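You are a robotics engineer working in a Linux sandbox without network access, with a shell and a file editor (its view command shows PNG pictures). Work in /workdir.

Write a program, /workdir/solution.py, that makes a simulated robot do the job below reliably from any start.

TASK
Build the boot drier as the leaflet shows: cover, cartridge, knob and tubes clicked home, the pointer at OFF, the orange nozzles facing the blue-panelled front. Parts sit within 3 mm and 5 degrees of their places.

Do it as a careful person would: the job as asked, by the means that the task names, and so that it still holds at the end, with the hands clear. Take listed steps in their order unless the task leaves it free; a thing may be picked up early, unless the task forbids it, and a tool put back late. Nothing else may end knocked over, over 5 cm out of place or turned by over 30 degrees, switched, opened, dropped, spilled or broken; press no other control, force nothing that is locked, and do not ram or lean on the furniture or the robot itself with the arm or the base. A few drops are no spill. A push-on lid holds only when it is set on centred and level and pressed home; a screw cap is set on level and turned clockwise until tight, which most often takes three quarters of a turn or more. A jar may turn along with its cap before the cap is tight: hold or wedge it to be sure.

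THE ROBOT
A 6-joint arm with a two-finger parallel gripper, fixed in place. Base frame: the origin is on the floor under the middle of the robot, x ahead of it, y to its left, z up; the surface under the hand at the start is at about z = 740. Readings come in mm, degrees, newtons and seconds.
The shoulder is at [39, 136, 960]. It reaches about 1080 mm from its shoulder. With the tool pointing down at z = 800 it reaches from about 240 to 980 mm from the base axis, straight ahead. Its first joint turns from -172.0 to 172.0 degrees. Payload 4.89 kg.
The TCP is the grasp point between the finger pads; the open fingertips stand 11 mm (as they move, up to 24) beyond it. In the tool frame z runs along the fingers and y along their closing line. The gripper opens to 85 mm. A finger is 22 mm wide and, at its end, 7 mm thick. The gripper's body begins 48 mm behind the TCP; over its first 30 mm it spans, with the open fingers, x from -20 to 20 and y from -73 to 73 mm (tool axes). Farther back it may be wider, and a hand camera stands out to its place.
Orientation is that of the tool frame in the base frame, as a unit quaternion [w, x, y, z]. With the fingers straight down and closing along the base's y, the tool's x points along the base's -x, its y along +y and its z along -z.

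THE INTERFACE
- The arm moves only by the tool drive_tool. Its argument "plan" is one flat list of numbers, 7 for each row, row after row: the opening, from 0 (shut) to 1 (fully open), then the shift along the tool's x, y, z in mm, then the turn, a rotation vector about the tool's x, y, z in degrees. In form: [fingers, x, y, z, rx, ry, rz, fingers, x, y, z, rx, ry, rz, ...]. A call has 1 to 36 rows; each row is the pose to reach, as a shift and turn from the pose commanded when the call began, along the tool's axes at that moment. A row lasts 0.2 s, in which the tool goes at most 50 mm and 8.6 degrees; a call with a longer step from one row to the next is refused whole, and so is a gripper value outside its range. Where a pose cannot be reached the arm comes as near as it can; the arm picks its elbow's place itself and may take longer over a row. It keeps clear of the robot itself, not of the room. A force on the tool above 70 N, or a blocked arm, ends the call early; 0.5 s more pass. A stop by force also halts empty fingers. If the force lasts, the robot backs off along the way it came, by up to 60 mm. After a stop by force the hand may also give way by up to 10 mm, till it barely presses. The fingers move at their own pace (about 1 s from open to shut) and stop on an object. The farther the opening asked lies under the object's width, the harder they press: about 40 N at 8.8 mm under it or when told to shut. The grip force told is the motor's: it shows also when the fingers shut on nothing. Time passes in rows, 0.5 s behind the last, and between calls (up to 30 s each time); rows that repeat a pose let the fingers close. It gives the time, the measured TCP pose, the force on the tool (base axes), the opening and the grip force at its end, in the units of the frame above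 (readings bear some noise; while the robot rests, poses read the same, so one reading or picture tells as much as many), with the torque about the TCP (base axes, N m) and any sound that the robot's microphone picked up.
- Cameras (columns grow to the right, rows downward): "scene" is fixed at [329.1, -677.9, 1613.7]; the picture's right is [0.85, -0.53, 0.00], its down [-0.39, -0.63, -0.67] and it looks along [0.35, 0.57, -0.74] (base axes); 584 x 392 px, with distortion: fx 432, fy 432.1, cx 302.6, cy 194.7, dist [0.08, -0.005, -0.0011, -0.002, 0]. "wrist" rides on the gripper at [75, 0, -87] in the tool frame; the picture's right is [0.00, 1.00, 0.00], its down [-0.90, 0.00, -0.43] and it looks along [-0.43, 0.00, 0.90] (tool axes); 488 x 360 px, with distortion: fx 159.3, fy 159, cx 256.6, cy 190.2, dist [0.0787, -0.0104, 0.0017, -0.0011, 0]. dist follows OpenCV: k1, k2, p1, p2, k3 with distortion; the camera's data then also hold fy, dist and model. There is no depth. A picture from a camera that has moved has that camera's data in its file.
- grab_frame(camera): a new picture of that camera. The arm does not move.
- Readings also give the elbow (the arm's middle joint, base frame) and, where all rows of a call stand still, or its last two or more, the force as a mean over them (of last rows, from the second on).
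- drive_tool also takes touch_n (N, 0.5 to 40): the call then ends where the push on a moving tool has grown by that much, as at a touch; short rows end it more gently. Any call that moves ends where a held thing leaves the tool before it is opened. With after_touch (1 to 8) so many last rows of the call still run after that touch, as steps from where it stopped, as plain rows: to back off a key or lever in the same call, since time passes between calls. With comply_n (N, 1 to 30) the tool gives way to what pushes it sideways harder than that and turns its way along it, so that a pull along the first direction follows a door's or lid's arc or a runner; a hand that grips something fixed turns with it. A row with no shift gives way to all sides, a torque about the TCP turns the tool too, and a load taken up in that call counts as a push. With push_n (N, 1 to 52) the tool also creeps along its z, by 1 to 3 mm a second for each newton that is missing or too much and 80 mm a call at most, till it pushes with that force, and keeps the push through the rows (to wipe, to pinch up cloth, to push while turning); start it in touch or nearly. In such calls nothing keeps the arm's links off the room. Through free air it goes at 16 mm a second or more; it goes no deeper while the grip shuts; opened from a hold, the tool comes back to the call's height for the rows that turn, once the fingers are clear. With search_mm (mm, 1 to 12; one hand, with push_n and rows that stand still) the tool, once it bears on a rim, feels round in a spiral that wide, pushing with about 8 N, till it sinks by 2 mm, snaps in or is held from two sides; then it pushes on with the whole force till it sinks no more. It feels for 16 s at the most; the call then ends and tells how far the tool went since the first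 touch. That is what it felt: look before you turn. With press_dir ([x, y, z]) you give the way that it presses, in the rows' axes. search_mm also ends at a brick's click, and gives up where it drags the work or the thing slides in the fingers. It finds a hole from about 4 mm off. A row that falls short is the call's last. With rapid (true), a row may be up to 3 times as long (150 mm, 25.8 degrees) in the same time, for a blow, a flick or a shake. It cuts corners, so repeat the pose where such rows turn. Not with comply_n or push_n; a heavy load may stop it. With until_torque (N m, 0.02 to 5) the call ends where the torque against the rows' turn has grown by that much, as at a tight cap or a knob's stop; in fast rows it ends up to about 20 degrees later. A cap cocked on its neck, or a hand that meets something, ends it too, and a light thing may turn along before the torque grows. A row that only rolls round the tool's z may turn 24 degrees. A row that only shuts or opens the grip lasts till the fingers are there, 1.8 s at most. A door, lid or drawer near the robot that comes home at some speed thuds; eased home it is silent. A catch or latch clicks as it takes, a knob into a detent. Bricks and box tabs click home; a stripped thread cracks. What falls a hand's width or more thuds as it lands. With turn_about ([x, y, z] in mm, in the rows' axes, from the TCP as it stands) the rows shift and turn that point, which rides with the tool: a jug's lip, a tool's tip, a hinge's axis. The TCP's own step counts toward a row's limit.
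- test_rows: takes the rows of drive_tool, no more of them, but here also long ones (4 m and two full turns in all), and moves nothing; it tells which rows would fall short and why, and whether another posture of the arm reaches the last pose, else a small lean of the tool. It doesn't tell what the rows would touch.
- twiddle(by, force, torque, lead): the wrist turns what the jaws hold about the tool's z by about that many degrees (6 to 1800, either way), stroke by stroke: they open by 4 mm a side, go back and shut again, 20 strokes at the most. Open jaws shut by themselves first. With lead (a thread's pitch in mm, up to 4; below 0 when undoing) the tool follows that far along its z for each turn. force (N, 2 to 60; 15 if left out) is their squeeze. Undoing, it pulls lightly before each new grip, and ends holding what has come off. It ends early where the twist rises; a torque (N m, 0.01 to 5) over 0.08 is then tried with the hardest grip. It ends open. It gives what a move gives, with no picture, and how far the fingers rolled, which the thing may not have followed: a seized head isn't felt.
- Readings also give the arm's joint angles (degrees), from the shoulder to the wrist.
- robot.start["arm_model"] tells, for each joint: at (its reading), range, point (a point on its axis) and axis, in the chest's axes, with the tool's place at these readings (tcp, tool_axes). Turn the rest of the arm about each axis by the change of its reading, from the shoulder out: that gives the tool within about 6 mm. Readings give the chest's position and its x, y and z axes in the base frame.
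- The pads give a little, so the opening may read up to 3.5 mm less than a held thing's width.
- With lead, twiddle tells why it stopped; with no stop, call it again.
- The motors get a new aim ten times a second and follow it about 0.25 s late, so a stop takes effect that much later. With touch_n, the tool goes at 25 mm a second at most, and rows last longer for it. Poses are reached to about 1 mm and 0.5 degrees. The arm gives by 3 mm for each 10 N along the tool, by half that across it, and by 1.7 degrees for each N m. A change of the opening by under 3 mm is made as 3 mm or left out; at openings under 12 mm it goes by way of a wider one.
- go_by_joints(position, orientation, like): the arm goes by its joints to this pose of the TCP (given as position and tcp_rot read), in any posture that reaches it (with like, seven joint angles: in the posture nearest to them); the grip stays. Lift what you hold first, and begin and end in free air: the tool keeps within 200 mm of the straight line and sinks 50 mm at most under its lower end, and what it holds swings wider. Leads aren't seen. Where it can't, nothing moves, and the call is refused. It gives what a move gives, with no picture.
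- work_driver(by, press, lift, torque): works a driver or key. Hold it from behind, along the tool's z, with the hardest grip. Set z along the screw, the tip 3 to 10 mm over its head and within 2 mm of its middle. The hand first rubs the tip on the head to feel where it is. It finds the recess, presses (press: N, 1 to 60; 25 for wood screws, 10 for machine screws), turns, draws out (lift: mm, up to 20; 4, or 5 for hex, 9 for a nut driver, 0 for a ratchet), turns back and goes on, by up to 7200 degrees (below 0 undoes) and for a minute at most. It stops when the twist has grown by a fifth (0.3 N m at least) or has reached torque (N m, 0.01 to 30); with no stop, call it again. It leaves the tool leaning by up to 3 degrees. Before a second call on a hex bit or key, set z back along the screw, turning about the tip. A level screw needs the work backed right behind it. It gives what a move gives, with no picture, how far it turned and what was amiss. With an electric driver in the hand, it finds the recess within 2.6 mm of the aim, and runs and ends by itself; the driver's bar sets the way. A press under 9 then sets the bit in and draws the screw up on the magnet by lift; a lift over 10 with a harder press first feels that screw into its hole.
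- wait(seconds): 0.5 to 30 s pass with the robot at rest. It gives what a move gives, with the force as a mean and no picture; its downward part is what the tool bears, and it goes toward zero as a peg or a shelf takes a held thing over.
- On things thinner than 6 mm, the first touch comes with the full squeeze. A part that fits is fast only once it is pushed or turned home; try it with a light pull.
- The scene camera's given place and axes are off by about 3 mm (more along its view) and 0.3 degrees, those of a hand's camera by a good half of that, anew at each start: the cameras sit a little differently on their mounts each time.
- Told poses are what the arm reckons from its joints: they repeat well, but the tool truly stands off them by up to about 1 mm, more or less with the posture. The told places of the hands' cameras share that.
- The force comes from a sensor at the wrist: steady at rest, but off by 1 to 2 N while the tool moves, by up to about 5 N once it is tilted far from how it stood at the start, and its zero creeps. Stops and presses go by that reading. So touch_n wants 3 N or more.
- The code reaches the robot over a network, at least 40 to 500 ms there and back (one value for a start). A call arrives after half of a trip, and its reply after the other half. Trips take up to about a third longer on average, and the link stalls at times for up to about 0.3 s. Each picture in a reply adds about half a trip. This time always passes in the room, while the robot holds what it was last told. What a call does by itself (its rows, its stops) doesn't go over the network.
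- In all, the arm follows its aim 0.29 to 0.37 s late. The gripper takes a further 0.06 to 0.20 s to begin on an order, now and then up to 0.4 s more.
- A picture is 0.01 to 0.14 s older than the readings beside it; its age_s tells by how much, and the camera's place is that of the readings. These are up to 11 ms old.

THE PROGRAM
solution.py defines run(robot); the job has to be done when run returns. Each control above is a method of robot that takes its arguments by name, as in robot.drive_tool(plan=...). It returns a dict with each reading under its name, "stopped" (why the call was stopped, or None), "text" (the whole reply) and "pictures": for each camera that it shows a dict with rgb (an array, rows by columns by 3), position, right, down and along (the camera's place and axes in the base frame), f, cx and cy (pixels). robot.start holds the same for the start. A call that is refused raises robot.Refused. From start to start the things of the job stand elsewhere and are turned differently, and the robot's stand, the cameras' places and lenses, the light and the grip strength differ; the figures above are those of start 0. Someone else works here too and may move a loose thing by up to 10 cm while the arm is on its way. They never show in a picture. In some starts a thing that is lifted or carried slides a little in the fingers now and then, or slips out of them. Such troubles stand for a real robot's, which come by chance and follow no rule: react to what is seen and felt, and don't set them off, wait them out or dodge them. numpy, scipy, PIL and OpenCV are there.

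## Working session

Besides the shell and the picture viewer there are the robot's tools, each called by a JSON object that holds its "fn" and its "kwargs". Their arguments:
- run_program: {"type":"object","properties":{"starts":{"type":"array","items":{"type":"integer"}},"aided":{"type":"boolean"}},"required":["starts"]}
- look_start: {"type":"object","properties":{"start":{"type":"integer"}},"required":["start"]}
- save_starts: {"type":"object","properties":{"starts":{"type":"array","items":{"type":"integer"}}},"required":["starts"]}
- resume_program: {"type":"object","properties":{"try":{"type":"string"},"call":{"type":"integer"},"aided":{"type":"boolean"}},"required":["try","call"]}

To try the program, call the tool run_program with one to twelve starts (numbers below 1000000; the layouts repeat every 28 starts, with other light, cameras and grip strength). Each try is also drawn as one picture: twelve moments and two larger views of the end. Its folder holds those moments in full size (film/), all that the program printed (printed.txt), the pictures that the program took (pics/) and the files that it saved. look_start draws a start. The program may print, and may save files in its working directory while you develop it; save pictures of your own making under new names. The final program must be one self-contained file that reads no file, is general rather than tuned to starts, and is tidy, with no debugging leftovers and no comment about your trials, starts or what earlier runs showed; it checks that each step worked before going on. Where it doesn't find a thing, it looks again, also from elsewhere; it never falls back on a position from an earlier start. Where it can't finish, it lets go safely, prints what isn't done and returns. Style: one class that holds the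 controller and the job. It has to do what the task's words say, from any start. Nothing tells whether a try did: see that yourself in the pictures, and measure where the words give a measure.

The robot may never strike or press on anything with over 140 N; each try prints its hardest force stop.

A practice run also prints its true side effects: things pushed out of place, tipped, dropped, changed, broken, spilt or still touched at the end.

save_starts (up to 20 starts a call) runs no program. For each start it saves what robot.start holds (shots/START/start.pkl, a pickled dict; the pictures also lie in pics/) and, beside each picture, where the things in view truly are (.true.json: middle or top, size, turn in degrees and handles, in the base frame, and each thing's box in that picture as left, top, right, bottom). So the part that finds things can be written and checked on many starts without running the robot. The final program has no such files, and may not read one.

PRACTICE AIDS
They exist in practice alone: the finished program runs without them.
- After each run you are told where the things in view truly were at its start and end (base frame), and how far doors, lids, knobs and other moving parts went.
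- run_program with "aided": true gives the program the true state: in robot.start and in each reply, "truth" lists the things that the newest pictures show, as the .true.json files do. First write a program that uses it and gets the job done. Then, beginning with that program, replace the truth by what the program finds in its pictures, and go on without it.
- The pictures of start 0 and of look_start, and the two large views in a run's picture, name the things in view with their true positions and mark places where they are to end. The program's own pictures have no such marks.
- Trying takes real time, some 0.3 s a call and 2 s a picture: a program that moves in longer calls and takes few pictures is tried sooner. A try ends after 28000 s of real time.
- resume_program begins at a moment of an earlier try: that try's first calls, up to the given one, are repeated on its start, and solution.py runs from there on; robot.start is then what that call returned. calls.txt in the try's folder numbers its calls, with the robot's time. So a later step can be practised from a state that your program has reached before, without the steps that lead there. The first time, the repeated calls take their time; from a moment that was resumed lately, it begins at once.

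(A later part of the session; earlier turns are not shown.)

```bash
cd /workdir && cat src/2_vision.py
```

```text
# ---------------------------------------------------------------- pictures

# Hues as (log red/green, log blue/green), with the table's top as neutral.
HUES = {"orange": (0.54, -0.83), "yellow": (0.10, -1.03), "blue": (-0.32, 0.47), "green": (-0.64, -0.43)}


def ramp(value, low, high):
    return np.clip((value - low) / (high - low), 0, 1)


def neutral_colour(images):
    """The colour of the table's top: the commonest bright and pale one."""
    pixels = np.vstack([image[:len(image) // 2].reshape(-1, 3) for image in images]) + 1e-3
    pale = pixels[np.ptp(pixels, axis=1) < 0.25 * pixels.max(1)]
    pale = pale[pale[:, 1] >= np.percentile(pale[:, 1], 40)]
    warmth = pale[:, 1] / pale[:, 2]
    return np.median(pale[warmth >= np.percentile(warmth, 35)], axis=0)


def make_view(picture, white, mount=np.eye(4), tool=None, opening=OPEN):
    """A picture without distortion, with its camera's pose and a mask of what the hand leaves free."""
    u, _, vt = np.linalg.svd(np.array([picture["right"], picture["down"], picture["along"]], float).T)
    told = shift(picture["position"])
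    told[:3, :3] = u @ vt
    given = np.array([[picture["f"], 0, picture["cx"]], [0, picture.get("fy", picture["f"]), picture["cy"]],
                      [0, 0, 1]], float)
    rows, columns = picture["rgb"].shape[:2]
    size = (int(columns * 1.15), int(rows * 1.15))
    lens = np.array([[1.25 * picture["f"], 0, 1.15 * picture["cx"]], [0, 1.25 * picture["f"], 1.15 * picture["cy"]],
                     [0, 0, 1]], float)
    mx, my = cv2.initUndistortRectifyMap(given, np.array(picture.get("dist", np.zeros(5)), float), None, lens,
                                         size, cv2.CV_32FC1)
    rgb = cv2.remap(picture["rgb"].astype(np.float32), mx, my, cv2.INTER_CUBIC, borderMode=cv2.BORDER_REPLICATE)
    free = ((mx > 1) & (my > 1) & (mx < columns - 2) & (my < rows - 2)).astype(np.uint8)
    view = Record(raw=np.maximum(rgb, 0) + 2, white=white, told=told, pose=told @ mount, lens=lens, maps={})
    if tool is not None:
        for piece in hand_outline(opening):
            corners = project(view, carry(tool, piece), 6.0)
            cv2.fillConvexPoly(free, cv2.convexHull(np.round(corners).astype(np.int32)), 0)
    view.free = cv2.erode(free, np.ones((5, 5), np.uint8)).astype(np.float32)
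    return view


def project(view, points, nearest=1.0):
    q = (np.asarray(points) - view.pose[:3, 3]) @ view.pose[:3, :3]
    return q[..., :2] / np.maximum(q[..., 2:], nearest) * view.lens[0, 0] + view.lens[:2, 2]


def sample(image, pixels):
    pixels = np.asarray(pixels, np.float32)
    table = pixels[None] if pixels.ndim == 2 else pixels
    values = cv2.remap(image, table[..., 0], table[..., 1], cv2.INTER_LINEAR)
    return values[0] if pixels.ndim == 2 else values


def picture_map(view, name):
    """The balanced picture ("rgb"), or how much each pixel looks like a named colour, from 0 to 1."""
    if name not in view.maps:
        if name == "rgb":
            value = view.raw / view.white
        else:
            r, g, b = cv2.split(np.log(cv2.GaussianBlur(picture_map(view, "rgb"), (0, 0), 0.8)))
            red, blue = r - g, b - g
            if name in HUES:
                hue = np.array(HUES[name]) / np.dot(HUES[name], HUES[name])
                along, across = red * hue[0] + blue * hue[1], red * hue[1] - blue * hue[0]
                least = 0.55 if name == "orange" else 0.35
                value = ramp(along, least, least + 0.2) * ramp(np.abs(across) / np.maximum(along, 0.1), 0.38, 0.22)
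            elif name == "dark":
                bluish = 0.2 * ramp(blue - red, 0.14, 0.26) - 0.45 * ramp(blue - red, 0.1, -0.02)
                value = ramp(g - bluish, -0.42, -0.67) * ramp(np.hypot(red + 0.07, blue - 0.1), 0.33, 0.2)
            elif name == "wood":
                value = ramp(red - blue, 0.12, 0.2) * ramp(red, 0.02, 0.06) * ramp(blue, -0.05, -0.1) * ramp(blue, -0.7, -0.5)
            elif name == "pale":
                value = ramp(g, -0.65, -0.4) * ramp(np.hypot(red, blue - 0.03), 0.22, 0.12)
            else:
                value = (ramp(cv2.GaussianBlur(blue, (0, 0), 1.2), 0.01, 0.03) * ramp(g, -0.5, -0.12)
                         * ramp(np.hypot(red, blue - 0.05), 0.14, 0.08))
        view.maps[name] = value.astype(np.float32)
    return view.maps[name]


def level_to_picture(view, corner, step, z):
    """The homography from a grid on a level plane to a view's pixels."""
    grid = np.array([[step, 0, corner[0]], [0, step, corner[1]], [0, 0, z], [0, 0, 1]])
    return view.lens @ inverse(view.pose)[:3] @ grid


def votes(views, colour, corner, step, cells, z):
    """For each cell of a level grid, the share of the views that show this colour there."""
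    total, count = np.zeros((2, cells, cells), np.float32)
    flags = cv2.INTER_LINEAR | cv2.WARP_INVERSE_MAP
    index = np.arange(cells, dtype=np.float32)
    for view in views:
        h = level_to_picture(view, corner, step, z)
        ahead = h[2, 0] * index + h[2, 1] * index[:, None] + h[2, 2] > 20
        free = cv2.warpPerspective(view.free, h, (cells, cells), flags=flags) * ahead
        total += free * cv2.warpPerspective(picture_map(view, colour), h, (cells, cells), flags=flags)
        count += free
    return total / np.maximum(count, min(2, len(views)) * 0.75)


def search(views, template, poses, centre, radius, step, count):
    """Slides a template of (colour, points, weight) over the table in each pose; gives its best places."""
    margin = int(max(np.linalg.norm(points, axis=1).max() for _, points, _ in template) / step) + 2
    span = 2 * int(radius / step) + 1
    corner = np.asarray(centre[:2]) - (span // 2 + margin) * step
    planes = {}
    best, which = np.full((span, span), -9, np.float32), np.zeros((span, span), int)
    for k, pose in enumerate(poses):
        score = np.zeros((span, span), np.float32)
        for colour, points, weight in template:
            points = carry(pose, points)
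            for (i, j), z in zip(np.round(points[:, :2] / step).astype(int) + margin, 6 * np.round(points[:, 2] / 6)):
                if (colour, z) not in planes:
                    planes[colour, z] = votes(views, colour, corner, step, span + 2 * margin, z)
                score += weight / len(points) * planes[colour, z][j:j + span, i:i + span]
        which[score > best] = k
        best = np.maximum(best, score)
    found = []
    for _ in range(count):
        j, i = np.unravel_index(best.argmax(), best.shape)
        found.append((best[j, i], shift(corner + (np.array([i, j]) + margin) * step, 0) @ poses[which[j, i]]))
        cv2.circle(best, (int(i), int(j)), int(28 / step), -9, -1)
    return found


# ---------------------------------------------------------------- fitting shapes to pictures

def contour(view, feature, pose):
    """Points along a feature's edge (in its own frame) and the edge's outward normals in the picture."""
    eye = carry(inverse(pose), view.pose[:3, 3])
    nothing = np.zeros((0, 3)), np.zeros((0, 2))
    if feature.facing is not None and angle_between(eye - feature.hulls[0].mean(0), feature.facing) > 72:
        return nothing
    polygons = []
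    for hull in feature.hulls:
        world = carry(pose, hull)
        if ((world - view.pose[:3, 3]) @ view.pose[:3, 2]).min() < 20:
            return nothing
        pixels = project(view, world)
        order = cv2.convexHull(pixels.astype(np.float32), returnPoints=False)[:, 0]
        sides = np.roll(pixels[order], -1, 0) - pixels[order]
        lengths = np.linalg.norm(sides, axis=1) + 1e-9
        polygons.append((hull[order], pixels[order], sides, lengths, sides[:, ::-1] * [1, -1] / lengths[:, None]))
    points, normals = [], []
    for k, (corners, pixels, sides, lengths, outward) in enumerate(polygons):
        ends = np.r_[0, np.cumsum(lengths)]
        along = np.arange(0.5, ends[-1], max(2.5, ends[-1] / 120))
        i = np.searchsorted(ends, along, "right") - 1
        part = ((along - ends[i]) / lengths[i])[:, None]
        here = pixels[i] + part * sides[i]
        spots = corners[i] + part * (np.roll(corners, -1, 0)[i] - corners[i])
        keep = spots[:, 2] > feature.sunk
        for m, (_, others, _, _, beyond) in enumerate(polygons):
            if m != k:
                outside = (here @ beyond.T - (others * beyond).sum(1)).max(1)
                keep &= outside < -0.7 if feature.window else outside > (0.05 if m < k else -0.05)
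        points.append(spots[keep])
        normals.append(outward[i][keep])
    return np.vstack(points), np.vstack(normals)


def hidden(view, points, solids):
    """Which points lie behind the solids, seen from the view."""
    rays = view.pose[:3, 3] - points
    rays /= np.linalg.norm(rays, axis=1)[:, None]
    middle = points.mean(0) + np.arange(0, 260, 20)[:, None] * rays.mean(0)
    spread = np.linalg.norm(points - points.mean(0), axis=1).max() + 15
    near = [s for s in solids if distance_to([s], middle).min() < spread]
    return distance_to(near, points[:, None] + rays[:, None] * np.arange(8, 260, 12)[:, None]).min(1) < -1


def find_edges(view, feature, pose, reach, blockers):
    """Looks across a feature's expected edge, up to reach steps each way, for the edge in the picture.

    A step is a pixel or, close to the camera, as many pixels as cover 0.7 mm.
    """
    points, normals = contour(view, feature, pose)
    if len(points):
        pixels = project(view, carry(pose, points))
        depth = (carry(pose, points) - view.pose[:3, 3]) @ view.pose[:3, 2]
        normals = normals * np.maximum(0.7 * view.lens[0, 0] / depth, 1)[:, None]
        keep = np.minimum(sample(view.free, pixels + normals), sample(view.free, pixels - normals)) > 0.99
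        if keep.any():
            keep &= ~hidden(view, carry(pose, points), blockers)
        points, normals, pixels = points[keep], normals[keep], pixels[keep]
    if len(points) < 4:
        return None
    offsets = np.arange(-reach - 2.5, reach + 2.6, 0.5)
    lines = pixels[:, None] + normals[:, None] * offsets[:, None]
    sideways = (normals[:, ::-1] * [1, -1])[:, None]
    colours = sum(sample(picture_map(view, "rgb"), lines + k * sideways) for k in (-1.2, 0, 1.2)) / 3
    blur = max(0.9 * (reach - 2), 0.01)
    colours = ndimage.gaussian_filter1d(colours, blur, axis=1, mode="nearest")
    slope = (colours[:, 6:-2] - colours[:, 2:-6]) * (0.5 + 0.15 * blur)
    strength = slope.mean(2) * feature.sign if feature.sign else np.sqrt((slope ** 2).mean(2))
    merit = strength * np.exp(-0.5 * (offsets[4:-4] / (reach + 0.5)) ** 2) * (sample(view.free, lines)[:, 4:-4] > 0.99)
    inside = outside = np.ones(len(points))
    if feature.colour == "white":
        inside = sample(picture_map(view, "pale"), lines)[:, :5].max(1)
    elif feature.colour:
        like = sample(picture_map(view, feature.colour), lines)
        inside, outside = like[:, :5].max(1), 1 - like[:, -5]
        merit = merit * (0.1 + like[:, :-8]) * (1.25 - like[:, 8:])
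    peaks = (strength[:, 1:-1] >= strength[:, :-2]) & (strength[:, 1:-1] > strength[:, 2:])
    rows, k = np.arange(len(points)), (merit[:, 1:-1] * peaks).argmax(1) + 1
    before, top, after = strength[rows, k - 1], strength[rows, k], strength[rows, k + 1]
    offset = offsets[4:-4][k] + 0.25 * np.clip((before - after) / np.minimum(before - 2 * top + after, -1e-9), -1, 1)
    weight = ramp(top, 0.008, 0.03) * peaks[rows, k - 1] * (merit[rows, k] > 0)
    return Record(view=view, feature=feature, points=points, across=normals / (normals ** 2).sum(1)[:, None],
                  offset=offset, weight=weight, inside=inside, outside=outside, found=pixels + normals * offset[:, None])


def fit(views, features, pose, pivot, slack, axes=np.eye(4), reaches=(6, 4, 3, 2, 1.5), blockers=(), mount=None):
    """Moves a pose until its features lie on the pictures' edges.

    slack tells how freely it may shift along and turn about the given axes. Blur makes outlines and
    patches look a little larger or smaller than they are, so that is fitted too; with mount, so is the
    camera's pose on the hand. The score runs from 0 (nothing fits) to 1.
    """
    about = shift(carry(pose, pivot) - axes[:3, 3]) @ axes
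    local = inverse(about) @ pose
    slack = np.r_[slack, [2, 2, 3, 0.25, 0.25, 0.25] if mount is not None else [], 0.35, 0.35]
    x = np.zeros(len(slack))

    def state(values):
        if mount is not None:
            for view in views:
                view.pose = view.told @ shift(values[6:9]) @ turn(values[9:12])
        return about @ shift(values[:3]) @ turn(values[3:6]) @ local

    def swell(values, window):
        return np.where(window, values[-2], values[-1] - 0.35)

    def misses(values):
        now = state(values)
        return np.hstack([((project(e.view, carry(now, e.points)) - e.found) * e.across).sum(1)
                          + swell(values, e.feature.window) for e in edges])

    for reach in (*reaches, None):
        now = state(x)
        edges = [find_edges(v, f, now, reach or 2.0, blockers) for v in views for f in features]
        edges = [e for e in edges if e]
        if not edges:
            return Record(pose=pose, score=0.0, marks=0.0, count=0, mount=mount)
        weight = np.hstack([e.weight for e in edges])
        if reach is None:
            break
        miss = misses(x)
        slopes = np.array([(misses(x + d) - miss) / 0.01 for d in 0.01 * np.eye(len(x))]).T
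        change = np.zeros(len(x))
        for _ in range(4):
            w = 0.3 * weight / (1 + ((miss + slopes @ change) / (0.3 * reach)) ** 2) / (0.15 + 0.2 * reach) ** 2
            change = -np.linalg.solve(slopes.T @ (slopes * w[:, None]) + np.diag(slack ** -2.0),
                                      slopes.T @ (w * miss) + x / slack ** 2)
        x = x + change
    offset, inside, outside = (np.hstack([getattr(e, name) for e in edges]) for name in ("offset", "inside", "outside"))
    marked = np.hstack([[e.feature.window] * len(e.weight) for e in edges])
    support = weight * np.exp(-0.5 * ((offset - np.clip(swell(x, marked), -1, 0.6)) / 0.8) ** 2)
    return Record(pose=now, count=len(weight), marks=support[marked].mean() - 0.4 if marked.any() else 0.0,
                  score=support.mean() * np.sqrt(inside.mean() * outside.mean()) * ramp(len(weight), 5, 25),
                  mount=shift(x[6:9]) @ turn(x[9:12]) if mount is not None else None)


def point_knob(views, pose):
    """The knob's pose, turned so that its pointer lies on the brightest spoke of its top."""
    angles = np.arange(0, 360, 3)
    spokes = np.array([carry(pose @ turn(Z * a), [(0, r, 21) for r in (6, 9, 12, 15)]) for a in angles])
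    brightness = np.zeros(len(angles))
    for view in views:
        pixels = project(view, spokes)
        seen = sample(view.free, pixels) * sample(picture_map(view, "rgb"), pixels).mean(2)
        brightness += np.median(seen, axis=1) / np.linalg.norm(view.pose[:3, 3] - pose[:3, 3]) ** 2
    return pose @ turn(Z * angles[brightness.argmax()])


def face_pleats(views, pose):
    """The filter's pose, turned over if close views show its pleats below or its plain side above."""
    xs, ripples = np.arange(-28, 28, 0.5), []
    waves = np.hanning(len(xs)) * np.exp(2j * np.pi * xs / np.arange(4.2, 5.1, 0.1)[:, None]) * 4 / len(xs)
    for face in (pose, pose @ FILTER.flip):
        points = carry(face, [[(x, y, FILTER.height) for x in xs] for y in range(-13, 14, 2)])
        for view in views:
            pixels = project(view, points)
            if (angle_between(view.pose[:3, 3] - points[0, 0], face[:3, 2]) < 68 and sample(view.free, pixels).mean() > 0.9
                    and np.linalg.norm(pixels[0, -1] - pixels[0, 0]) > 42):
                profile = np.log(sample(picture_map(view, "rgb"), pixels).mean(2)).mean(0)
                ripples.append((np.abs(waves @ (profile - ndimage.gaussian_filter1d(profile, 6))).max(), face))
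    if not ripples:
        return pose
    ripple, face = max(ripples, key=lambda r: r[0])
    return face if ripple > 0.004 else face @ FILTER.flip


def fit_part(views, kind, pose, pivot, slack, **options):
    if kind.name == "knob":
        pose = point_knob(views, fit(views, kind.features[:1], pose, pivot, slack, **options).pose)
        options["reaches"] = (3, 2, 1.5)
    return fit(views, kind.features, pose, pivot, slack, **options)


def levelled(kind, pose):
    """The nearest pose in which the part could rest on a level floor."""
    spins = [turn(Z * a) for a in ALL_ROUND] if kind is KNOB else kind.symmetries
    up = max((pose[:3, :3] @ (rest @ spin)[2, :3] for rest in kind.rests for spin in spins), key=lambda u: u[2])
    axis = np.cross(up, Z)
    middle = carry(pose, kind.middle)
    return shift(middle) @ turn(axis / (np.linalg.norm(axis) + 1e-9) * angle_between(up, Z)) @ shift(-middle) @ pose


def foot(kind, pose):
    return carry(pose, kind.points)[:, 2].min()


def worth(kind, seen, table):
    """How much speaks for a fit: its edges, above all those of its marks, and that it is not sunk into the table."""
    return seen.score + 0.4 * seen.marks - 0.03 * max(table - 2 - foot(kind, seen.pose), 0)


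def refit_part(views, kind, pose, floors, blockers, freedom=4.0):
    """The best fit near a pose: resting on one of the floors or, where that clearly fits better, tilted or end for end."""
    fits = []
    for doubt, flip in ((0.0, np.eye(4)), (0.03, kind.flip)):
        tilted = fit_part(views, kind, pose @ flip, kind.middle, (freedom,) * 3 + (2 * freedom,) * 3, blockers=blockers)
        fits.append((tilted, doubt + 0.07))
        level = levelled(kind, pose @ flip)
        for floor in floors:
            if abs(floor - foot(kind, level)) < 12:
                fits.append((fit_part(views, kind, shift(0, 0, floor - foot(kind, level)) @ level, kind.middle,
                                      (freedom, freedom, 0.1, 0.05, 0.05, 2 * freedom), blockers=blockers), doubt))
    for seen, doubt in fits:
        seen.worth = worth(kind, seen, floors[0]) - doubt
    return max((seen for seen, _ in fits), key=lambda seen: seen.worth)


def tumbled_fit(views, kind, pose, floors, blockers):
    """The best fit of a part whose middle is about that of a pose, however it may be turned."""
    middle, slack, fits = shift(carry(pose, kind.middle)), (8, 8, 8, 16, 16, 16), []
    for twist in Rotation.random(70).as_rotvec(degrees=True):
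        rough = fit(views, kind.features[:1], middle @ turn(twist) @ shift(-kind.middle), kind.middle, slack,
                    reaches=(16, 16, 12, 10, 8, 6), blockers=blockers)
        fits.append(fit_part(views, kind, rough.pose, kind.middle, slack, reaches=(6, 4, 3, 2), blockers=blockers))
    starts = [pose] + [seen.pose for seen in sorted(fits, key=lambda seen: -worth(kind, seen, floors[0]))[:6]]
    return max((refit_part(views, kind, start, floors, blockers) for start in starts), key=lambda seen: seen.worth)


def resting(kind, rest, yaw, floor):
    """The pose of a part that rests on a floor with its middle over the origin."""
    pose = turn(Z * yaw) @ rest @ shift(-kind.middle)
    return shift(0, 0, floor - foot(kind, pose)) @ pose


def rest_yaws(kind, rest):
    upright = abs(rest[2, 2]) > 0.99
    if upright and (len(kind.symmetries) > 2 or kind is KNOB):
        return [0]
    return range(0, 180 if len(kind.symmetries) == 2 else 360, 12)


def part_template(kind, rest):
    """Where a resting part shows its colour and where not; only its upper face tells a white part from the table."""
    core, shell = kind.core - kind.middle, kind.shell - kind.middle
    if kind.colour == "white":
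        up = rest[2, :3]
        top = ((kind.points - kind.middle) @ up).max()
        core, shell = (points + np.outer(top - points @ up, up) for points in (core, shell))
        shell = shell[distance_to(kind.solids, shell + kind.middle) > 6]
    return [(kind.colour, core, 1.0), (kind.colour, shell, -0.7)]


def resting_poses(views, kind, rests, floor, centre, radius, count):
    """Where a part that rests on a floor in one of these ways would match the colours, each with its score."""
    found = []
    for rest in rests:
        poses = [resting(kind, rest, yaw, floor) @ shift(kind.middle) for yaw in rest_yaws(kind, rest)]
        found += [(score * (1.0 if rest is kind.rests[0] else 0.92), pose @ shift(-kind.middle))
                  for score, pose in search(views, part_template(kind, rest), poses, centre, radius, 4.0, count)]
    return found


def tumbled_poses(views, kind, table, centre, radius, blockers, count):
    """Where a part at any tilt would fill a blob of its colour, each with its score."""
    step, rng = 4.0, np.random.default_rng(0)
    cells = 2 * int(radius / step) + 30
    corner = np.r_[centre[:2] - step * cells / 2, table + 2]
    volume = np.stack([votes(views, kind.colour, corner[:2], step, cells, corner[2] + step * k).T for k in range(42)], 2)
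    blobs = ndimage.uniform_filter(volume, 5) - 0.8 * ndimage.uniform_filter(volume, 15)
    peaks = np.argwhere((blobs == ndimage.maximum_filter(blobs, 11)) & (blobs > 0.1))
    peaks = corner + step * peaks[np.argsort(-blobs[tuple(peaks.T)])]
    points = np.vstack([kind.core, kind.shell]) - kind.middle
    weights = np.r_[np.full(len(kind.core), 1 / len(kind.core)), np.full(len(kind.shell), -0.7 / len(kind.shell))]
    found = []
    for peak in peaks[distance_to(blockers, peaks) > 8][:count]:
        turns = Rotation.random(2000, rng)
        places = peak - turns.apply(points[rng.integers(len(kind.core), size=len(turns))])
        for spread in (1.0, 0.6, 0.4, 0.25, 0.15, 0.0):
            world = places[:, None] + points @ turns.as_matrix().transpose(0, 2, 1)
            scores = ndimage.map_coordinates(volume, ((world - corner) / step).T, order=1).T @ weights
            best = np.repeat(np.argsort(-scores)[:20], 25)
            turns = Rotation.from_rotvec(rng.normal(0, 0.25 * spread, (len(best), 3))) * turns[best]
            places = places[best] + rng.normal(0, 7 * spread, (len(best), 3))
        found.append((scores.max(), shift(places[0]) @ turn(turns[0].as_rotvec(degrees=True)) @ shift(-kind.middle)))
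    return found


def fitted_parts(views, kind, guesses, floors, blockers):
    """The guesses fitted to the pictures, but for those that lie inside other things; the best first."""
    found = []
    for score, pose in guesses:
        if score > 0.15 and np.median(distance_to(blockers, carry(pose, kind.core))) > 0:
            seen = refit_part(views, kind, pose, floors, blockers, 8.0)
            seen.merit = seen.score * score
            if np.median(distance_to(blockers, carry(seen.pose, kind.core))) > 0:
                found.append(seen)
    return sorted(found, key=lambda f: -f.merit)


def unit_template(done):
    """What the unit looks like once these steps are done."""
    deck = np.array([(x, y, DECK) for x in (-140, -70, 0, 70, 140) for y in (-84, 0, 84) if (x, y) != (0, 84)])
    template = [("pale", deck, 1.5)]
    template += [(s.kind.colour, carry(s.pose, s.kind.core[:10]), 0.4) for s in done if s.kind is not FILTER]
    taken = [tuple(s.pose[:2, 3]) for s in done]
    for place in (TRAY, *REAR_SOCKETS, *FRONT_SOCKETS):
        if place not in taken:
            spots = oblong(44, 12, 72, *place) if place == TRAY else oblong(9, 9, 74, *place)
            template.append(("dark", spots, 0.4))
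    return template


def seated_features(step, pose=np.eye(4)):
    """The edges that a part shows in its seat, carried to a pose."""
    sunk = pose[2, 3] + (step.depth + 3 if step.kind in (CARTRIDGE, LONG_TUBE, SHORT_TUBE) else -1)
    return [Record(**{**vars(f), "hulls": [carry(pose, hull) for hull in f.hulls], "sunk": sunk})
            for f in step.kind.features[:1 if step.kind is COVER else None]]


def unit_features(done, begun=()):
    """The unit's deck, its open sockets and the parts that are fixed on it, as features in its frame."""
    topmost = {tuple(s.pose[:2, 3]): s for s in (*done, *begun)}
    features = [DECK_EDGE] + [feature for place, feature in OPENINGS.items() if place not in topmost]
    for step in done:
        if step.kind is not FILTER and step is topmost[tuple(step.pose[:2, 3])]:
            features += seated_features(step, step.pose)[:1 if step.kind in (KNOB, NOZZLE) else None]
        elif step.kind in (LONG_TUBE, SHORT_TUBE):
            features += seated_features(step, step.pose)[:1]
    return features


def find_unit(views, done, table, centre, radius, blockers=()):
    poses = [shift(0, 0, table) @ turn(Z * yaw) for yaw in range(0, 360, 5)]
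    fits = [fit(views, unit_features(done), pose, Z * DECK, (9, 9, 0.01, 0.01, 0.01, 5), reaches=(8, 6, 4, 3, 2),
                blockers=blockers) for _, pose in search(views, unit_template(done), poses, centre, radius, 5.0, 3)]
    return max(fits, key=lambda f: f.score)


def surface_points(views, table):
    """Points on whatever stands on the table, found where neighbouring views match in pattern."""
    def blur(image):
        return cv2.blur(image, (7, 7))

    greys = [np.log(picture_map(v, "rgb")).mean(2).astype(np.float32) for v in views]
    eyes = np.array([v.pose[:3, 3] for v in views])
    rows, columns = greys[0].shape
    levels = table + np.arange(-18, 300, 6)
    clouds = []
    for view, grey, eye in zip(views, greys, eyes):
        mean = blur(grey)
        contrast = np.sqrt(np.maximum(blur(grey * grey) - mean ** 2, 1e-6))
        partners = np.argsort(np.linalg.norm(eyes - eye, axis=1))[1:5]
        best, height = np.zeros((2, rows, columns), np.float32)
        for z in levels:
            to_level = inverse(level_to_picture(view, (0, 0), 1, z))
            first, second = np.zeros((2, rows, columns), np.float32)
            for k in partners:
                h = level_to_picture(views[k], (0, 0), 1, z) @ to_level
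                other, free = (cv2.warpPerspective(image, h, (columns, rows), flags=cv2.INTER_LINEAR | cv2.WARP_INVERSE_MAP)
                               for image in (greys[k], views[k].free))
                level = blur(other)
                match = free * (blur(grey * other) - mean * level) / (
                    contrast * np.sqrt(np.maximum(blur(other * other) - level ** 2, 1e-4)))
                first, second = np.maximum(first, match), np.maximum(second, np.minimum(first, match))
            height[second > best] = z
            best = np.maximum(best, second)
        v, u = np.nonzero((best > 0.8) & (contrast > 0.04) & (view.free > 0) & (height > table + 16))
        rays = np.c_[u, v, np.ones(len(u))] @ (view.pose[:3, :3] @ inverse(view.lens)).T
        clouds.append(eye + rays * ((height[v, u] - eye[2]) / np.minimum(rays[:, 2], -0.05))[:, None])
    trees = [cKDTree(cloud) for cloud in clouds]
    points = np.vstack(clouds)
    points = points[np.unique(np.round(points / 6), axis=0, return_index=True)[1]]
    seen = sum(tree.query(points, 3, distance_upper_bound=7)[0][:, 2] < 7 for tree in trees)
    return points[seen >= 3]


def find_leaflet(points, table):
    """The slab of a leaflet (420 x 297, leaning back by 30 degrees) that runs through most of the points."""
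    best = np.zeros((0, 3))
    for yaw in range(0, 360, 2):
        frame = shift(0, 0, table) @ turn(Z * yaw) @ turn(Y * 30)
        local = carry(inverse(frame), points)
        counts, ends = np.histogram(local[:, 0], np.arange(-1500, 1500, 5))
        local = local[np.abs(local[:, 0] - ends[np.convolve(counts, [1, 1], "valid").argmax() + 1]) < 6]
        if len(local) > len(best):
            best, pose = local, frame
    if len(best) < 250:
        return []
    best = best[np.abs(best[:, 1] - np.median(best[:, 1])) < 300]
    left, right = np.percentile(best[:, 1], (0.5, 99.5))
    base = np.median(best[:, 0]) * np.tan(np.radians(30))
    return placed([block(30, max(840 - (right - left), 424), base, base + 305, np.median(best[:, 0]) + 13,
                         (left + right) / 2)], pose)
```

```bash
cd /workdir && cat src/3_arm.py && sed -n 1,360p src/4_job.py
```

```text
# ---------------------------------------------------------------- the arm

SHOULDER = np.array([60.0, 0.0, 960.0])
UPPER_ARM, FOREARM, SIDESTEP, WRIST, HAND = 425.0, 392.0, 134.0, 100.0, 242.0
DOWN = turn(Y * 180)
ARM_RADII = [52] * 4 + [50, 54, 58, 62, 75] + [82] * 12


def joints_for(tools):
    """Rows of swing, shoulder, elbow and the hand's pitch, lean and roll, in radians."""
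    tools = np.reshape(tools, (-1, 4, 4))
    x, y, z = (tools[:, :3, 3] - HAND * tools[:, :3, 2] - SHOULDER).T
    swing = np.arctan2(y, x) - np.arcsin(SIDESTEP / np.maximum(np.hypot(x, y), SIDESTEP))
    m = Rotation.from_rotvec(-swing[:, None] * Z).as_matrix() @ tools[:, :3, :3] @ DOWN[:3, :3]
    pitch, roll = np.arctan2(m[:, 0, 2], m[:, 2, 2]), np.arctan2(m[:, 1, 0], m[:, 1, 1])
    lean = -np.arcsin(np.clip(m[:, 1, 2], -1, 1))
    out, up = x * np.cos(swing) + y * np.sin(swing) - WRIST * np.cos(pitch), z + WRIST * np.sin(pitch)
    elbow = np.arccos(np.clip((out ** 2 + up ** 2 - UPPER_ARM ** 2 - FOREARM ** 2) / (2 * UPPER_ARM * FOREARM), -1, 1))
    shoulder = np.arctan2(out, up) - np.arctan2(FOREARM * np.sin(elbow), UPPER_ARM + FOREARM * np.cos(elbow))
    return np.c_[swing, shoulder, elbow, pitch, lean, roll]


def joint_margin(joints):
    """How far (degrees) the joints are from the ends of the ranges that the job keeps to."""
    degrees = np.degrees(joints)
    return np.minimum(degrees - (-160, -60, 12, -75, -65, -173), (160, 108, 158, 60, 65, 173) - degrees).min(1)


def arm_points(joints):
    """The middle of the wrist, then the centres of balls that fill its first link, forearm, elbow and upper arm."""
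    swing, shoulder, elbow, pitch = joints[:, :4].T
    ahead = np.c_[np.cos(swing), np.sin(swing), 0 * swing]
    left = np.cross(Z, ahead)

    def link(angle):
        return np.sin(angle)[:, None] * ahead + np.cos(angle)[:, None] * Z

    upper_arm, forearm, wrist = link(shoulder), link(shoulder + elbow), link(pitch + np.pi / 2)
    bend = SHOULDER + UPPER_ARM * upper_arm
    end = bend + FOREARM * forearm
    points = [end + SIDESTEP * left + WRIST * wrist, end + SIDESTEP * left - 15 * wrist, end + 65 * left, end - 5 * left]
    points += [end - back * forearm for back in (70, 150, 230, 310, FOREARM)]
    points += [bend + out * left - back * upper_arm for out in (70, 125, 180) for back in (0, 55, 110, 165)]
    return np.stack(points, axis=1)


def tools_at(joints):
    tools = np.tile(np.eye(4), (len(joints), 1, 1))
    tools[:, :3, :3] = (Rotation.from_rotvec(joints[:, :1] * Z)
                        * Rotation.from_euler("YXZ", joints[:, 3:])).as_matrix() @ DOWN[:3, :3]
    tools[:, :3, 3] = arm_points(joints)[:, 0] + HAND * tools[:, :3, 2]
    return tools


def straight(start, goal, step):
    """Poses along the straight line from one pose to another, at most step apart."""
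    way, twist = goal[:3, 3] - start[:3, 3], rotation_of(inverse(start) @ goal)
    count = int(max(np.linalg.norm(way) / step, np.linalg.norm(twist) / min(step, 6))) + 1
    return np.array([shift(way * k / count) @ start @ turn(twist * k / count) for k in range(1, count + 1)])


def swinging(start, goal):
    """Poses from one pose to another as the joints turn evenly."""
    first, last = joints_for([start, goal])
    probe = tools_at(np.linspace(first, last, 21))
    steps = inverse(probe[:-1]) @ probe[1:]
    count = int(20 * max(np.linalg.norm(steps[:, :3, 3], axis=1).max() / 40,
                         np.linalg.norm(rotation_of(steps), axis=1).max() / 7)) + 1
    return tools_at(np.linspace(first, last, count + 1)[1:])


def raised(pose, level, way):
    """The pose drawn back along a way up to a level, and in towards the shoulder as far as reach demands."""
    pose = shift(way * (level - pose[2, 3]) / max(way[2], 0.5)) @ pose
    inward = (SHOULDER - pose[:3, 3]) * (1, 1, 0)
    choices = np.array([shift(inward * share) @ pose for share in np.arange(0, 0.5, 0.01)])
    return choices[np.argmax(joints_for(choices)[:, 2] > np.radians(14))]


def hand_down(position, yaw, lean=0.0):
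    return shift(position) @ turn(Z * yaw) @ DOWN @ turn(Y * lean)


# ---------------------------------------------------------------- the job

GUARD = 10.0          # N: the touch that ends a move towards things
HOVER = 22.0          # height of a carried part over its place while both are looked at
HOPELESS = 70.0       # effort beyond which a pose is not tried
SURE = 0.4            # least score of a fit that is believed
ATTEMPTS = 16


def loose_part(kind, pose, views, fallen=False):
    """A part that is still to be fitted; one that may have fallen is vague until it has been seen from close by."""
    return Record(kind=kind, pose=pose, views=views, fallen=fallen, vague=fallen)


class BootDrier:
    """Moves the arm, keeps track of the things on the table and puts the drier together.

    A RuntimeError stands for a setback: the step is then taken up again from a new look.
    """

    def __init__(self, robot):
        self.robot = robot
        self.clicked = False
        self.take(robot.start)
        self.opening = OPEN
        self.white = np.ones(3)
        self.mount = np.eye(4)
        self.table = 740.0
        self.unit = None
        self.done, self.todo = [], list(STEPS)
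        self.attempt = 0
        self.loose = []
        self.held = None
        self.seated = None
        self.presses = 0
        self.last_seen = None
        self.fixtures = []
        self.ghosts = []
        self.decoys = []
        self.mishaps = []
        self.clutter = cKDTree([SHOULDER])
        self.boards = cKDTree([SHOULDER[:2]])
        self.spots = np.zeros((0, 3))

    # ------------------------------------------------------------ moving

    def take(self, reply):
        self.tool = shift(reply["position"])
        self.tool[:3, :3] = Rotation.from_quat(np.roll(reply["tcp_rot"], -1)).as_matrix()
        self.width, self.force = reply["width"], np.array(reply["wrist_force"], float)
        self.clicked |= any(sound in str(reply.get("heard")) for sound in ("snap", "click"))
        return reply

    def drive(self, poses, **stops):
        """Sends the tool through the poses; tells why it was stopped on the way, if it was."""
        poses = np.array([*poses, poses[-1]])
        while len(poses):
            rows = inverse(self.tool) @ poses[:16]
            plan = np.c_[np.full(len(rows), self.opening / OPEN), rows[:, :3, 3], rotation_of(rows)]
            stopped = self.take(self.robot.drive_tool(plan=plan.ravel().tolist(), **stops))["stopped"]
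            emptied = bool(stopped) and "left the tool" in stopped
            if emptied:
                self.take(self.robot.wait(seconds=1.0))
            if self.held and self.width < self.held.width - 8:
                name, self.last_seen, self.held = self.held.kind.name, (self.tool @ self.held.in_hand)[:3, 3], None
                raise RuntimeError(f"the {name} slipped out of the fingers")
            if stopped and not emptied:
                return stopped
            poses = poses[np.linalg.norm(poses[:16, :3, 3] - self.tool[:3, 3], axis=1).argmin() if emptied else 16:]
        return None

    def follow(self, poses, **stops):
        stopped = self.drive(poses, **stops)
        if stopped:
            self.mishaps.append(self.tool)
            self.drive(straight(self.tool, self.tool @ shift(0, 0, -15), 5))
            raise RuntimeError(f"a move was cut short ({stopped})")

    def go(self, goal, step=30.0, **stops):
        self.follow(straight(self.tool, goal, step), **stops)

    def set_fingers(self, opening):
        self.opening = min(opening, OPEN)
        self.drive([self.tool] * 2)

    def lower(self, distance):
        """Goes down slowly, at most this far, until something is touched."""
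        self.drive(straight(self.tool, shift(0, 0, -distance) @ self.tool, 2.5), touch_n=6)

    def push(self, force, **options):
        """Presses straight down with a force, then takes the strain out of the arm."""
        before = self.force
        self.drive([self.tool] * 5, push_n=force, press_dir=(-self.tool[2, :3]).tolist(), **options)
        load = (self.force - before) @ self.tool[:3, :3]
        self.drive([self.tool @ shift(load * (0.19, 0.19, 0.39))])

    def travel(self, goal, opening=None):
        """Rises, swings over and sinks to the goal, by the lowest way that has room to spare."""
        if opening is not None:
            self.opening = min(opening, OPEN)
        width = self.held.width if self.held else max(self.opening, self.width)
        far = np.linalg.norm((goal - self.tool)[:2, 3]) > 90
        tallest = max([0] + [step.pose[2, 3] + step.kind.height for step in self.done if not self.held])
        ways = []
        for rise in (0, 30, 60, 100, 140, 190, 250):
            level = max(self.tool[2, 3], goal[2, 3]) + rise
            for slant, (out, back) in enumerate(((Z, Z), (-self.tool[:3, 2], -goal[:3, 2]))):
                top, over = raised(self.tool, level, out), raised(goal, level, back)
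                legs = [straight(self.tool, top, 30), swinging(top, over), straight(over, goal, 20)]
                cost = self.crowding(np.vstack([legs[0], legs[2]]), width, loaded=True).sum()
                cost += self.crowding(legs[1], width, loaded=True, spare=15.0, floor=max(160, tallest) * far).sum()
                ways.append((cost + 0.03 * rise + 0.2 * slant, top, over, legs))
        _, top, over, legs = min(ways, key=lambda way: way[0])
        if len(legs[0]) > 1:
            self.go(top)
        self.follow(swinging(self.tool, over))
        if np.linalg.norm((goal - self.tool)[:3, 3]) > 2:
            self.go(goal, 20, touch_n=GUARD)

    # ------------------------------------------------------------ room to move

    def floors(self):
        return self.table + np.array([0, BOARD, DECK])

    def part_solids(self, skip=None):
        things = [(step.kind, self.unit @ step.pose) for step in self.done]
        things += [(part.kind, part.pose) for part in self.loose if part is not skip]
        return [solid for kind, pose in things for solid in placed(kind.solids, pose)]

    def all_solids(self, skip=None):
        unit = placed(UNIT_SOLIDS, self.unit) if self.unit is not None else []
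        return unit + self.fixtures + self.ghosts + self.part_solids(skip)

    def gaps(self, points, skip=None):
        """How far each point is from the nearest thing on the table."""
        low, high = points.reshape(-1, 3).min(0), points.reshape(-1, 3).max(0)
        near = [s for s in self.all_solids(skip)
                if np.linalg.norm(s.pose[:3, 3] - np.clip(s.pose[:3, 3], low, high)) < np.linalg.norm(s.half) + 150]
        gaps = np.minimum(distance_to(near, points), self.clutter.query(points, distance_upper_bound=150)[0])
        over = points[..., 2] - self.table - BOARD
        low = over < 60
        gaps[low] = np.minimum(gaps[low], np.maximum(over[low], self.boards.query(points[low, :2])[0] - 6))
        return gaps

    def crowding(self, tools, opening, skip=None, loaded=False, spare=0.0, floor=0.0):
        """For each tool pose, a cost that soars as the hand, arm or load nears a thing or a joint its end."""
        joints = joints_for(tools)
        margin = joint_margin(joints)
        cost, ok = np.full(len(tools), 1e3), margin > 0
        if ok.any():
            balls = hand_balls(opening)
            if loaded and self.held:
                core = carry(self.held.in_hand, self.held.kind.core)
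                balls = np.vstack([balls, np.c_[core, np.full(len(core), 6.0)]])
            centres = np.einsum("nij,bj->nbi", tools[ok, :3, :3], balls[:, :3]) + tools[ok, None, :3, 3]
            centres = np.concatenate([centres, arm_points(joints[ok])], axis=1)
            floors = self.table + np.r_[np.full(len(balls), floor), np.zeros(len(ARM_RADII))]
            gap = np.minimum(self.gaps(centres, skip), centres[..., 2] - floors)
            gap = np.maximum(gap - np.r_[balls[:, 3], ARM_RADII] - spare, -12)
            pads, rest = gap[:, :PAD_BALLS].min(1), gap[:, PAD_BALLS:].min(1)
            cost[ok] = np.minimum(30 * np.exp(-pads / 1.2) + 3 * np.exp(-pads / 6) + 50 * np.exp(-rest / 5)
                                  + 8 * np.exp(-margin[ok] / 5), 500)
        return cost

    def effort(self, tools, width, skip=None, floor=0.0):
        """How awkward it is to come to each of these tool poses, hold there and leave again."""
        lean = np.degrees(np.arccos(np.clip(-tools[:, 2, 2], -1, 1)))
        cost = 0.1 * lean + (lean / 25) ** 2 + np.where(lean < 62, 0, 1e3)
        cost += 0.2 * np.abs(joints_for(tools)[:, 5] - joints_for(self.tool)[0, 5])
        for mishap in self.mishaps:
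            change = inverse(mishap) @ tools
            cost += 15 * ((np.linalg.norm(change[:, :3, 3], axis=1) < 100) & (np.linalg.norm(rotation_of(change), axis=1) < 22))
        worst = np.zeros(len(tools))
        for play, up, back in ((PLAY, 0, 0), (0, 0, 0), (0, 45, 0), (PLAY, 0, 75), (PLAY, 0, 35), (0, 20, 0)):
            live = cost + worst < HOPELESS
            if live.any():
                poses = shift(0, 0, up) @ tools[live] @ shift(0, 0, -back)
                worst[live] = np.maximum(worst[live], self.crowding(poses, width + play, skip, floor=floor))
        return cost + worst

    def grip_efforts(self, part, pose):
        """The effort of each of a part's grips (rows) in each of its symmetries (columns) at a pose."""
        kind = part.kind
        tools = pose @ kind.symmetries @ np.array([grip.pose for grip in kind.grips])[:, None]
        widths = np.array([grip.width for grip in kind.grips])
        efforts, floor = np.zeros(tools.shape[:2]), min(foot(kind, pose) - self.table, BOARD)
        for width in set(widths):
            chosen = tools[widths == width]
            efforts[widths == width] = self.effort(chosen.reshape(-1, 4, 4), width, part, floor).reshape(chosen.shape[:2])
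        return efforts

    def stopovers(self, part, near):
        """Poses in which a part may be put down on bare table, as steps in the unit's frame; upright comes first.

        A part that is tilted in some other way may also be put down as it is, to settle there.
        """
        if not len(self.spots):
            return []
        room = np.minimum(self.spots[:, 2], self.gaps(np.c_[self.spots[:, :2], [self.table + 30] * len(self.spots)], part))
        merit = (np.minimum(room, 130) - 0.12 * np.abs(np.hypot(*self.spots[:, :2].T) - 560)
                 - 0.04 * np.linalg.norm(self.spots[:, :2] - near[:2], axis=1))
        spot = inverse(self.unit) @ shift(*self.spots[merit.argmax(), :2], 0)
        rests = [rest for rest in part.kind.rests if rest[2, 2] > -0.5]
        if all(angle_between(rest[2, :3], part.pose[2, :3]) > 10 for rest in rests):
            rests.append(turn(rotation_of(part.pose)))
        return [Record(kind=part.kind, depth=0, slide=0, pose=spot @ resting(part.kind, rest, yaw, self.table))
                for rest in rests for yaw in rest_yaws(part.kind, rest)[::3]]

    def hemmed_in(self):
        """A loose part that the long tubes and nozzles would put out of easy reach, and a nearer place for it."""
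        tall = [solid for step in STEPS if step.kind in (LONG_TUBE, NOZZLE)
                for solid in placed(step.kind.solids, self.unit @ step.pose)]
        for part in [part for part in self.loose if part.kind in (SHORT_TUBE, CAP) and len(self.spots)]:
            now, self.ghosts = self.grip_efforts(part, part.pose).min(), tall
            later, self.ghosts = self.grip_efforts(part, part.pose).min(), []
            if now < HOPELESS and later > max(now + 10, 25):
                return part, self.stopovers(part, part.pose[:3, 3])[0]
        return None

    def choose_grip(self, part, step):
        """The easiest grip, if there is one, and where to take the part: to its place, or aside for a better grip."""
        kind = part.kind
        own = np.array([grip.cost + np.random.uniform(0, 3 * self.attempt) for grip in kind.grips])
        taking = self.grip_efforts(part, part.pose)
        placing = 1.5 * self.grip_efforts(part, self.unit @ step.pose @ shift(0, 0, step.slide + 1)).min(1)
        targets, costs = [step], [own + taking.min(1) + placing]
        stops = self.stopovers(part, part.pose[:3, 3]) if costs[0].min() > 45 else []
        if stops:
            there = np.array([own + self.grip_efforts(part, self.unit @ stop.pose).min(1) for stop in stops])
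            onward = (there + placing).min(1)
            onward = np.minimum(onward, ((there[:, None] + there).min(2) + onward + 25).min(1))
            targets, costs = targets + stops, costs + list(taking.min(1) + there + onward[:, None] + 25)
        target, index = np.unravel_index(np.argmin(costs), np.shape(costs))
        if taking[index].min() > HOPELESS or np.min(costs) > 4 * HOPELESS:
            return None
        grip = kind.grips[index]
        return kind.symmetries[taking[index].argmin()] @ grip.pose, grip.width, targets[target]

    # ------------------------------------------------------------ looking

    def look(self):
        picture = self.robot.grab_frame(camera="wrist")["pictures"]["wrist"]
        return make_view(picture, self.white, self.mount, self.tool, np.clip(self.width, 0, OPEN))

    def roomy(self, pose):
        """The pose, raised as far as it takes to leave the hand plenty of room."""
        choices = np.array([raised(pose, pose[2, 3] + rise, Z) for rise in (0, 25, 50, 100, 150)])
        return choices[np.argmin(self.crowding(choices, OPEN, loaded=True, spare=20.0) + np.arange(5))]

    def look_from(self, poses):
        views = []
        for pose in poses:
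            self.travel(self.roomy(pose), None if self.held else OPEN)
            views.append(self.look())
        return views

    def sweep(self, bearing):
        """Views of the whole working area round a bearing, from a near and a far arc."""
        stations = [(480, 410, 0, a) for a in (33, 11, -11, -33)] + [(720, 380, -12, a) for a in (-33, -11, 11, 33)]
        return self.look_from([turn(Z * (bearing + a)) @ hand_down((radius, 0, self.table + height), 0, lean)
                               for radius, height, lean, a in stations])

    def look_round(self, centre, height=250):
        frame = shift(*centre[:2], self.table) @ turn(Z * heading(centre))
        return self.look_from([frame @ hand_down((x, y, height), yaw, -8)
                               for x, y, yaw in ((20 - height / 4, -110, 20), (20, 0, 0), (20 - height / 4, 110, -20))])

    def survey(self):
        """Finds the unit, calibrates the hand's camera on it, and finds the parts and all that is in the way."""
        scene = self.robot.start["pictures"]["scene"]
        guess = find_unit([make_view(scene, neutral_colour([scene["rgb"]]))], [], self.table, (450, 0), 650)
        for bearing in [heading(guess.pose[:3, 3]) if guess.score > SURE else 0, -45, 45]:
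            views = self.sweep(bearing)
            self.white = neutral_colour([view.raw for view in views])
            for view in views:
                view.white = self.white
            unit = find_unit(views, [], self.table, turn(Z * bearing)[:2, 0] * 600, 500)
            if unit.score > SURE:
                break
        else:
            raise RuntimeError("the blower unit is not to be seen")
        self.unit = unit.pose
        above = shift(*unit.pose[:2, 3], self.table + DECK) @ turn(Z * heading(unit.pose[:3, 3]))
        close = self.look_from([above @ hand_down((0, 0, 0), yaw, lean) @ shift(-20, 0, -140)
                                for yaw, lean in ((60, -15), (-30, 0), (-120, 15))])
        unit = fit(views + close, unit_features([]), unit.pose, Z * DECK, (5, 5, 3, 0.01, 0.01, 3),
                   reaches=(6, 4, 3, 2, 1.5, 1.5), mount=np.eye(4))
        if unit.score > SURE:
            self.unit, self.mount, self.table = unit.pose, unit.mount, unit.pose[2, 3]
        for view in views:
            view.pose = view.told @ self.mount
        self.take_stock(views, self.unit[:3, 3], 640, False)
        self.map_table(views)

    def missing(self, kind):
        return sum(step.kind is kind for step in self.todo) - sum(part.kind is kind for part in self.loose)

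    def take_stock(self, views, centre, radius, fallen):
        """Looks for the parts that are still needed and not known; fallen ones may lie any way up, also on the unit."""
        for kind in (LONG_TUBE, SHORT_TUBE, NOZZLE, CAP, COVER, CARTRIDGE, KNOB, FILTER):
            if self.missing(kind) <= 0:
                continue
            blockers = placed(UNIT_SOLIDS, self.unit) + self.part_solids() + self.fixtures
            rests = kind.rests if fallen and kind is FILTER else kind.rests[:2 if kind is CARTRIDGE else 1]
            guesses = resting_poses(views, kind, rests, self.table + BOARD / 2, centre, radius, 7)
            if fallen:
                guesses += tumbled_poses(views, kind, self.table, centre, radius, blockers, 10)
            if fallen and kind is FILTER:
                guesses += resting_poses(views, kind, rests, self.table + DECK, self.unit[:3, 3], 170, 3)
            found = fitted_parts(views, kind, guesses, self.floors(), blockers)
            for seen in found:
                doubts = sum(np.linalg.norm(carry(seen.pose, kind.middle) - place) < 20 for place in self.decoys)
                seen.rank = seen.merit * 0.8 ** doubts
            for seen in sorted(found, key=lambda f: -f.rank):
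                core = carry(seen.pose, kind.core)
                apart = min(np.median(distance_to(self.part_solids(), core)), np.median(self.clutter.query(core)[0]) - 10) > 3
                if self.missing(kind) > 0 and apart and seen.score > SURE and seen.merit > 0.27:
                    self.loose.append(loose_part(kind, seen.pose, views, fallen))

    def map_table(self, views):
        """Notes the leaflet, the boards with their pegs, other people's things, and where the table is bare."""
        points = surface_points(views, self.table)
        points = points[distance_to(self.all_solids(), points) > 22]
        points = points[cKDTree(points).query(points, 12)[0][:, -1] < 20]
        self.fixtures = find_leaflet(points[np.linalg.norm(points - self.unit[:3, 3], axis=1) < 620], self.table)
        points = points[distance_to(self.fixtures, points) > 15]
        self.fixtures += placed([drum(130, 0, 1050)], shift(SHOULDER[0], 0, 0))
        self.fixtures += [solid for part in self.loose if part.kind in (LONG_TUBE, SHORT_TUBE, NOZZLE)
                          for solid in placed([drum(14, 0, 16)], part.pose)]
        self.clutter = cKDTree(np.vstack([points, SHOULDER]))
        step, cells = 5.0, 280
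        corner = self.unit[:2, 3] - step * cells / 2
        wood = votes(views, "wood", corner, step, cells, self.table + BOARD) > 0.6
        wood = ndimage.binary_closing(ndimage.binary_opening(wood, iterations=2), iterations=8)
        self.boards = cKDTree(np.vstack([corner + step * np.argwhere(wood.T), SHOULDER[:2]]))
        bare = ndimage.binary_closing(votes(views, "pale", corner, step, cells, self.table) > 0.5) & ~wood
        room = step * ndimage.distance_transform_edt(bare).T[::4, ::4]
        self.spots = np.c_[corner + 4 * step * np.argwhere(room > 50), room[room > 50]]

    def track_unit(self, view):
        """Corrects the unit's pose by a view of it; looks for it where it is not found there."""
        blockers = self.part_solids()
        if self.held:
            blockers += placed(self.held.kind.solids, self.tool @ self.held.in_hand)
        features = unit_features(self.done, self.todo[:bool(self.seated)])
        seen = fit([view], features, self.unit, Z * DECK, (2, 2, 0.4, 0.03, 0.03, 0.7), self.unit, blockers=blockers)
        if seen.score < SURE:
            self.go(shift(0, 0, 40) @ self.tool, 10, touch_n=GUARD)
            self.find_unit_again(self.look_round(self.unit[:3, 3]))
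            raise RuntimeError("the blower unit was not where it had been")
        self.move_unit(seen.pose)

    def find_unit_again(self, views):
        seen = find_unit(views, self.done, self.table, self.unit[:3, 3], 170, self.part_solids())
        if seen.score > SURE:
            self.move_unit(seen.pose)

    def move_unit(self, pose):
```

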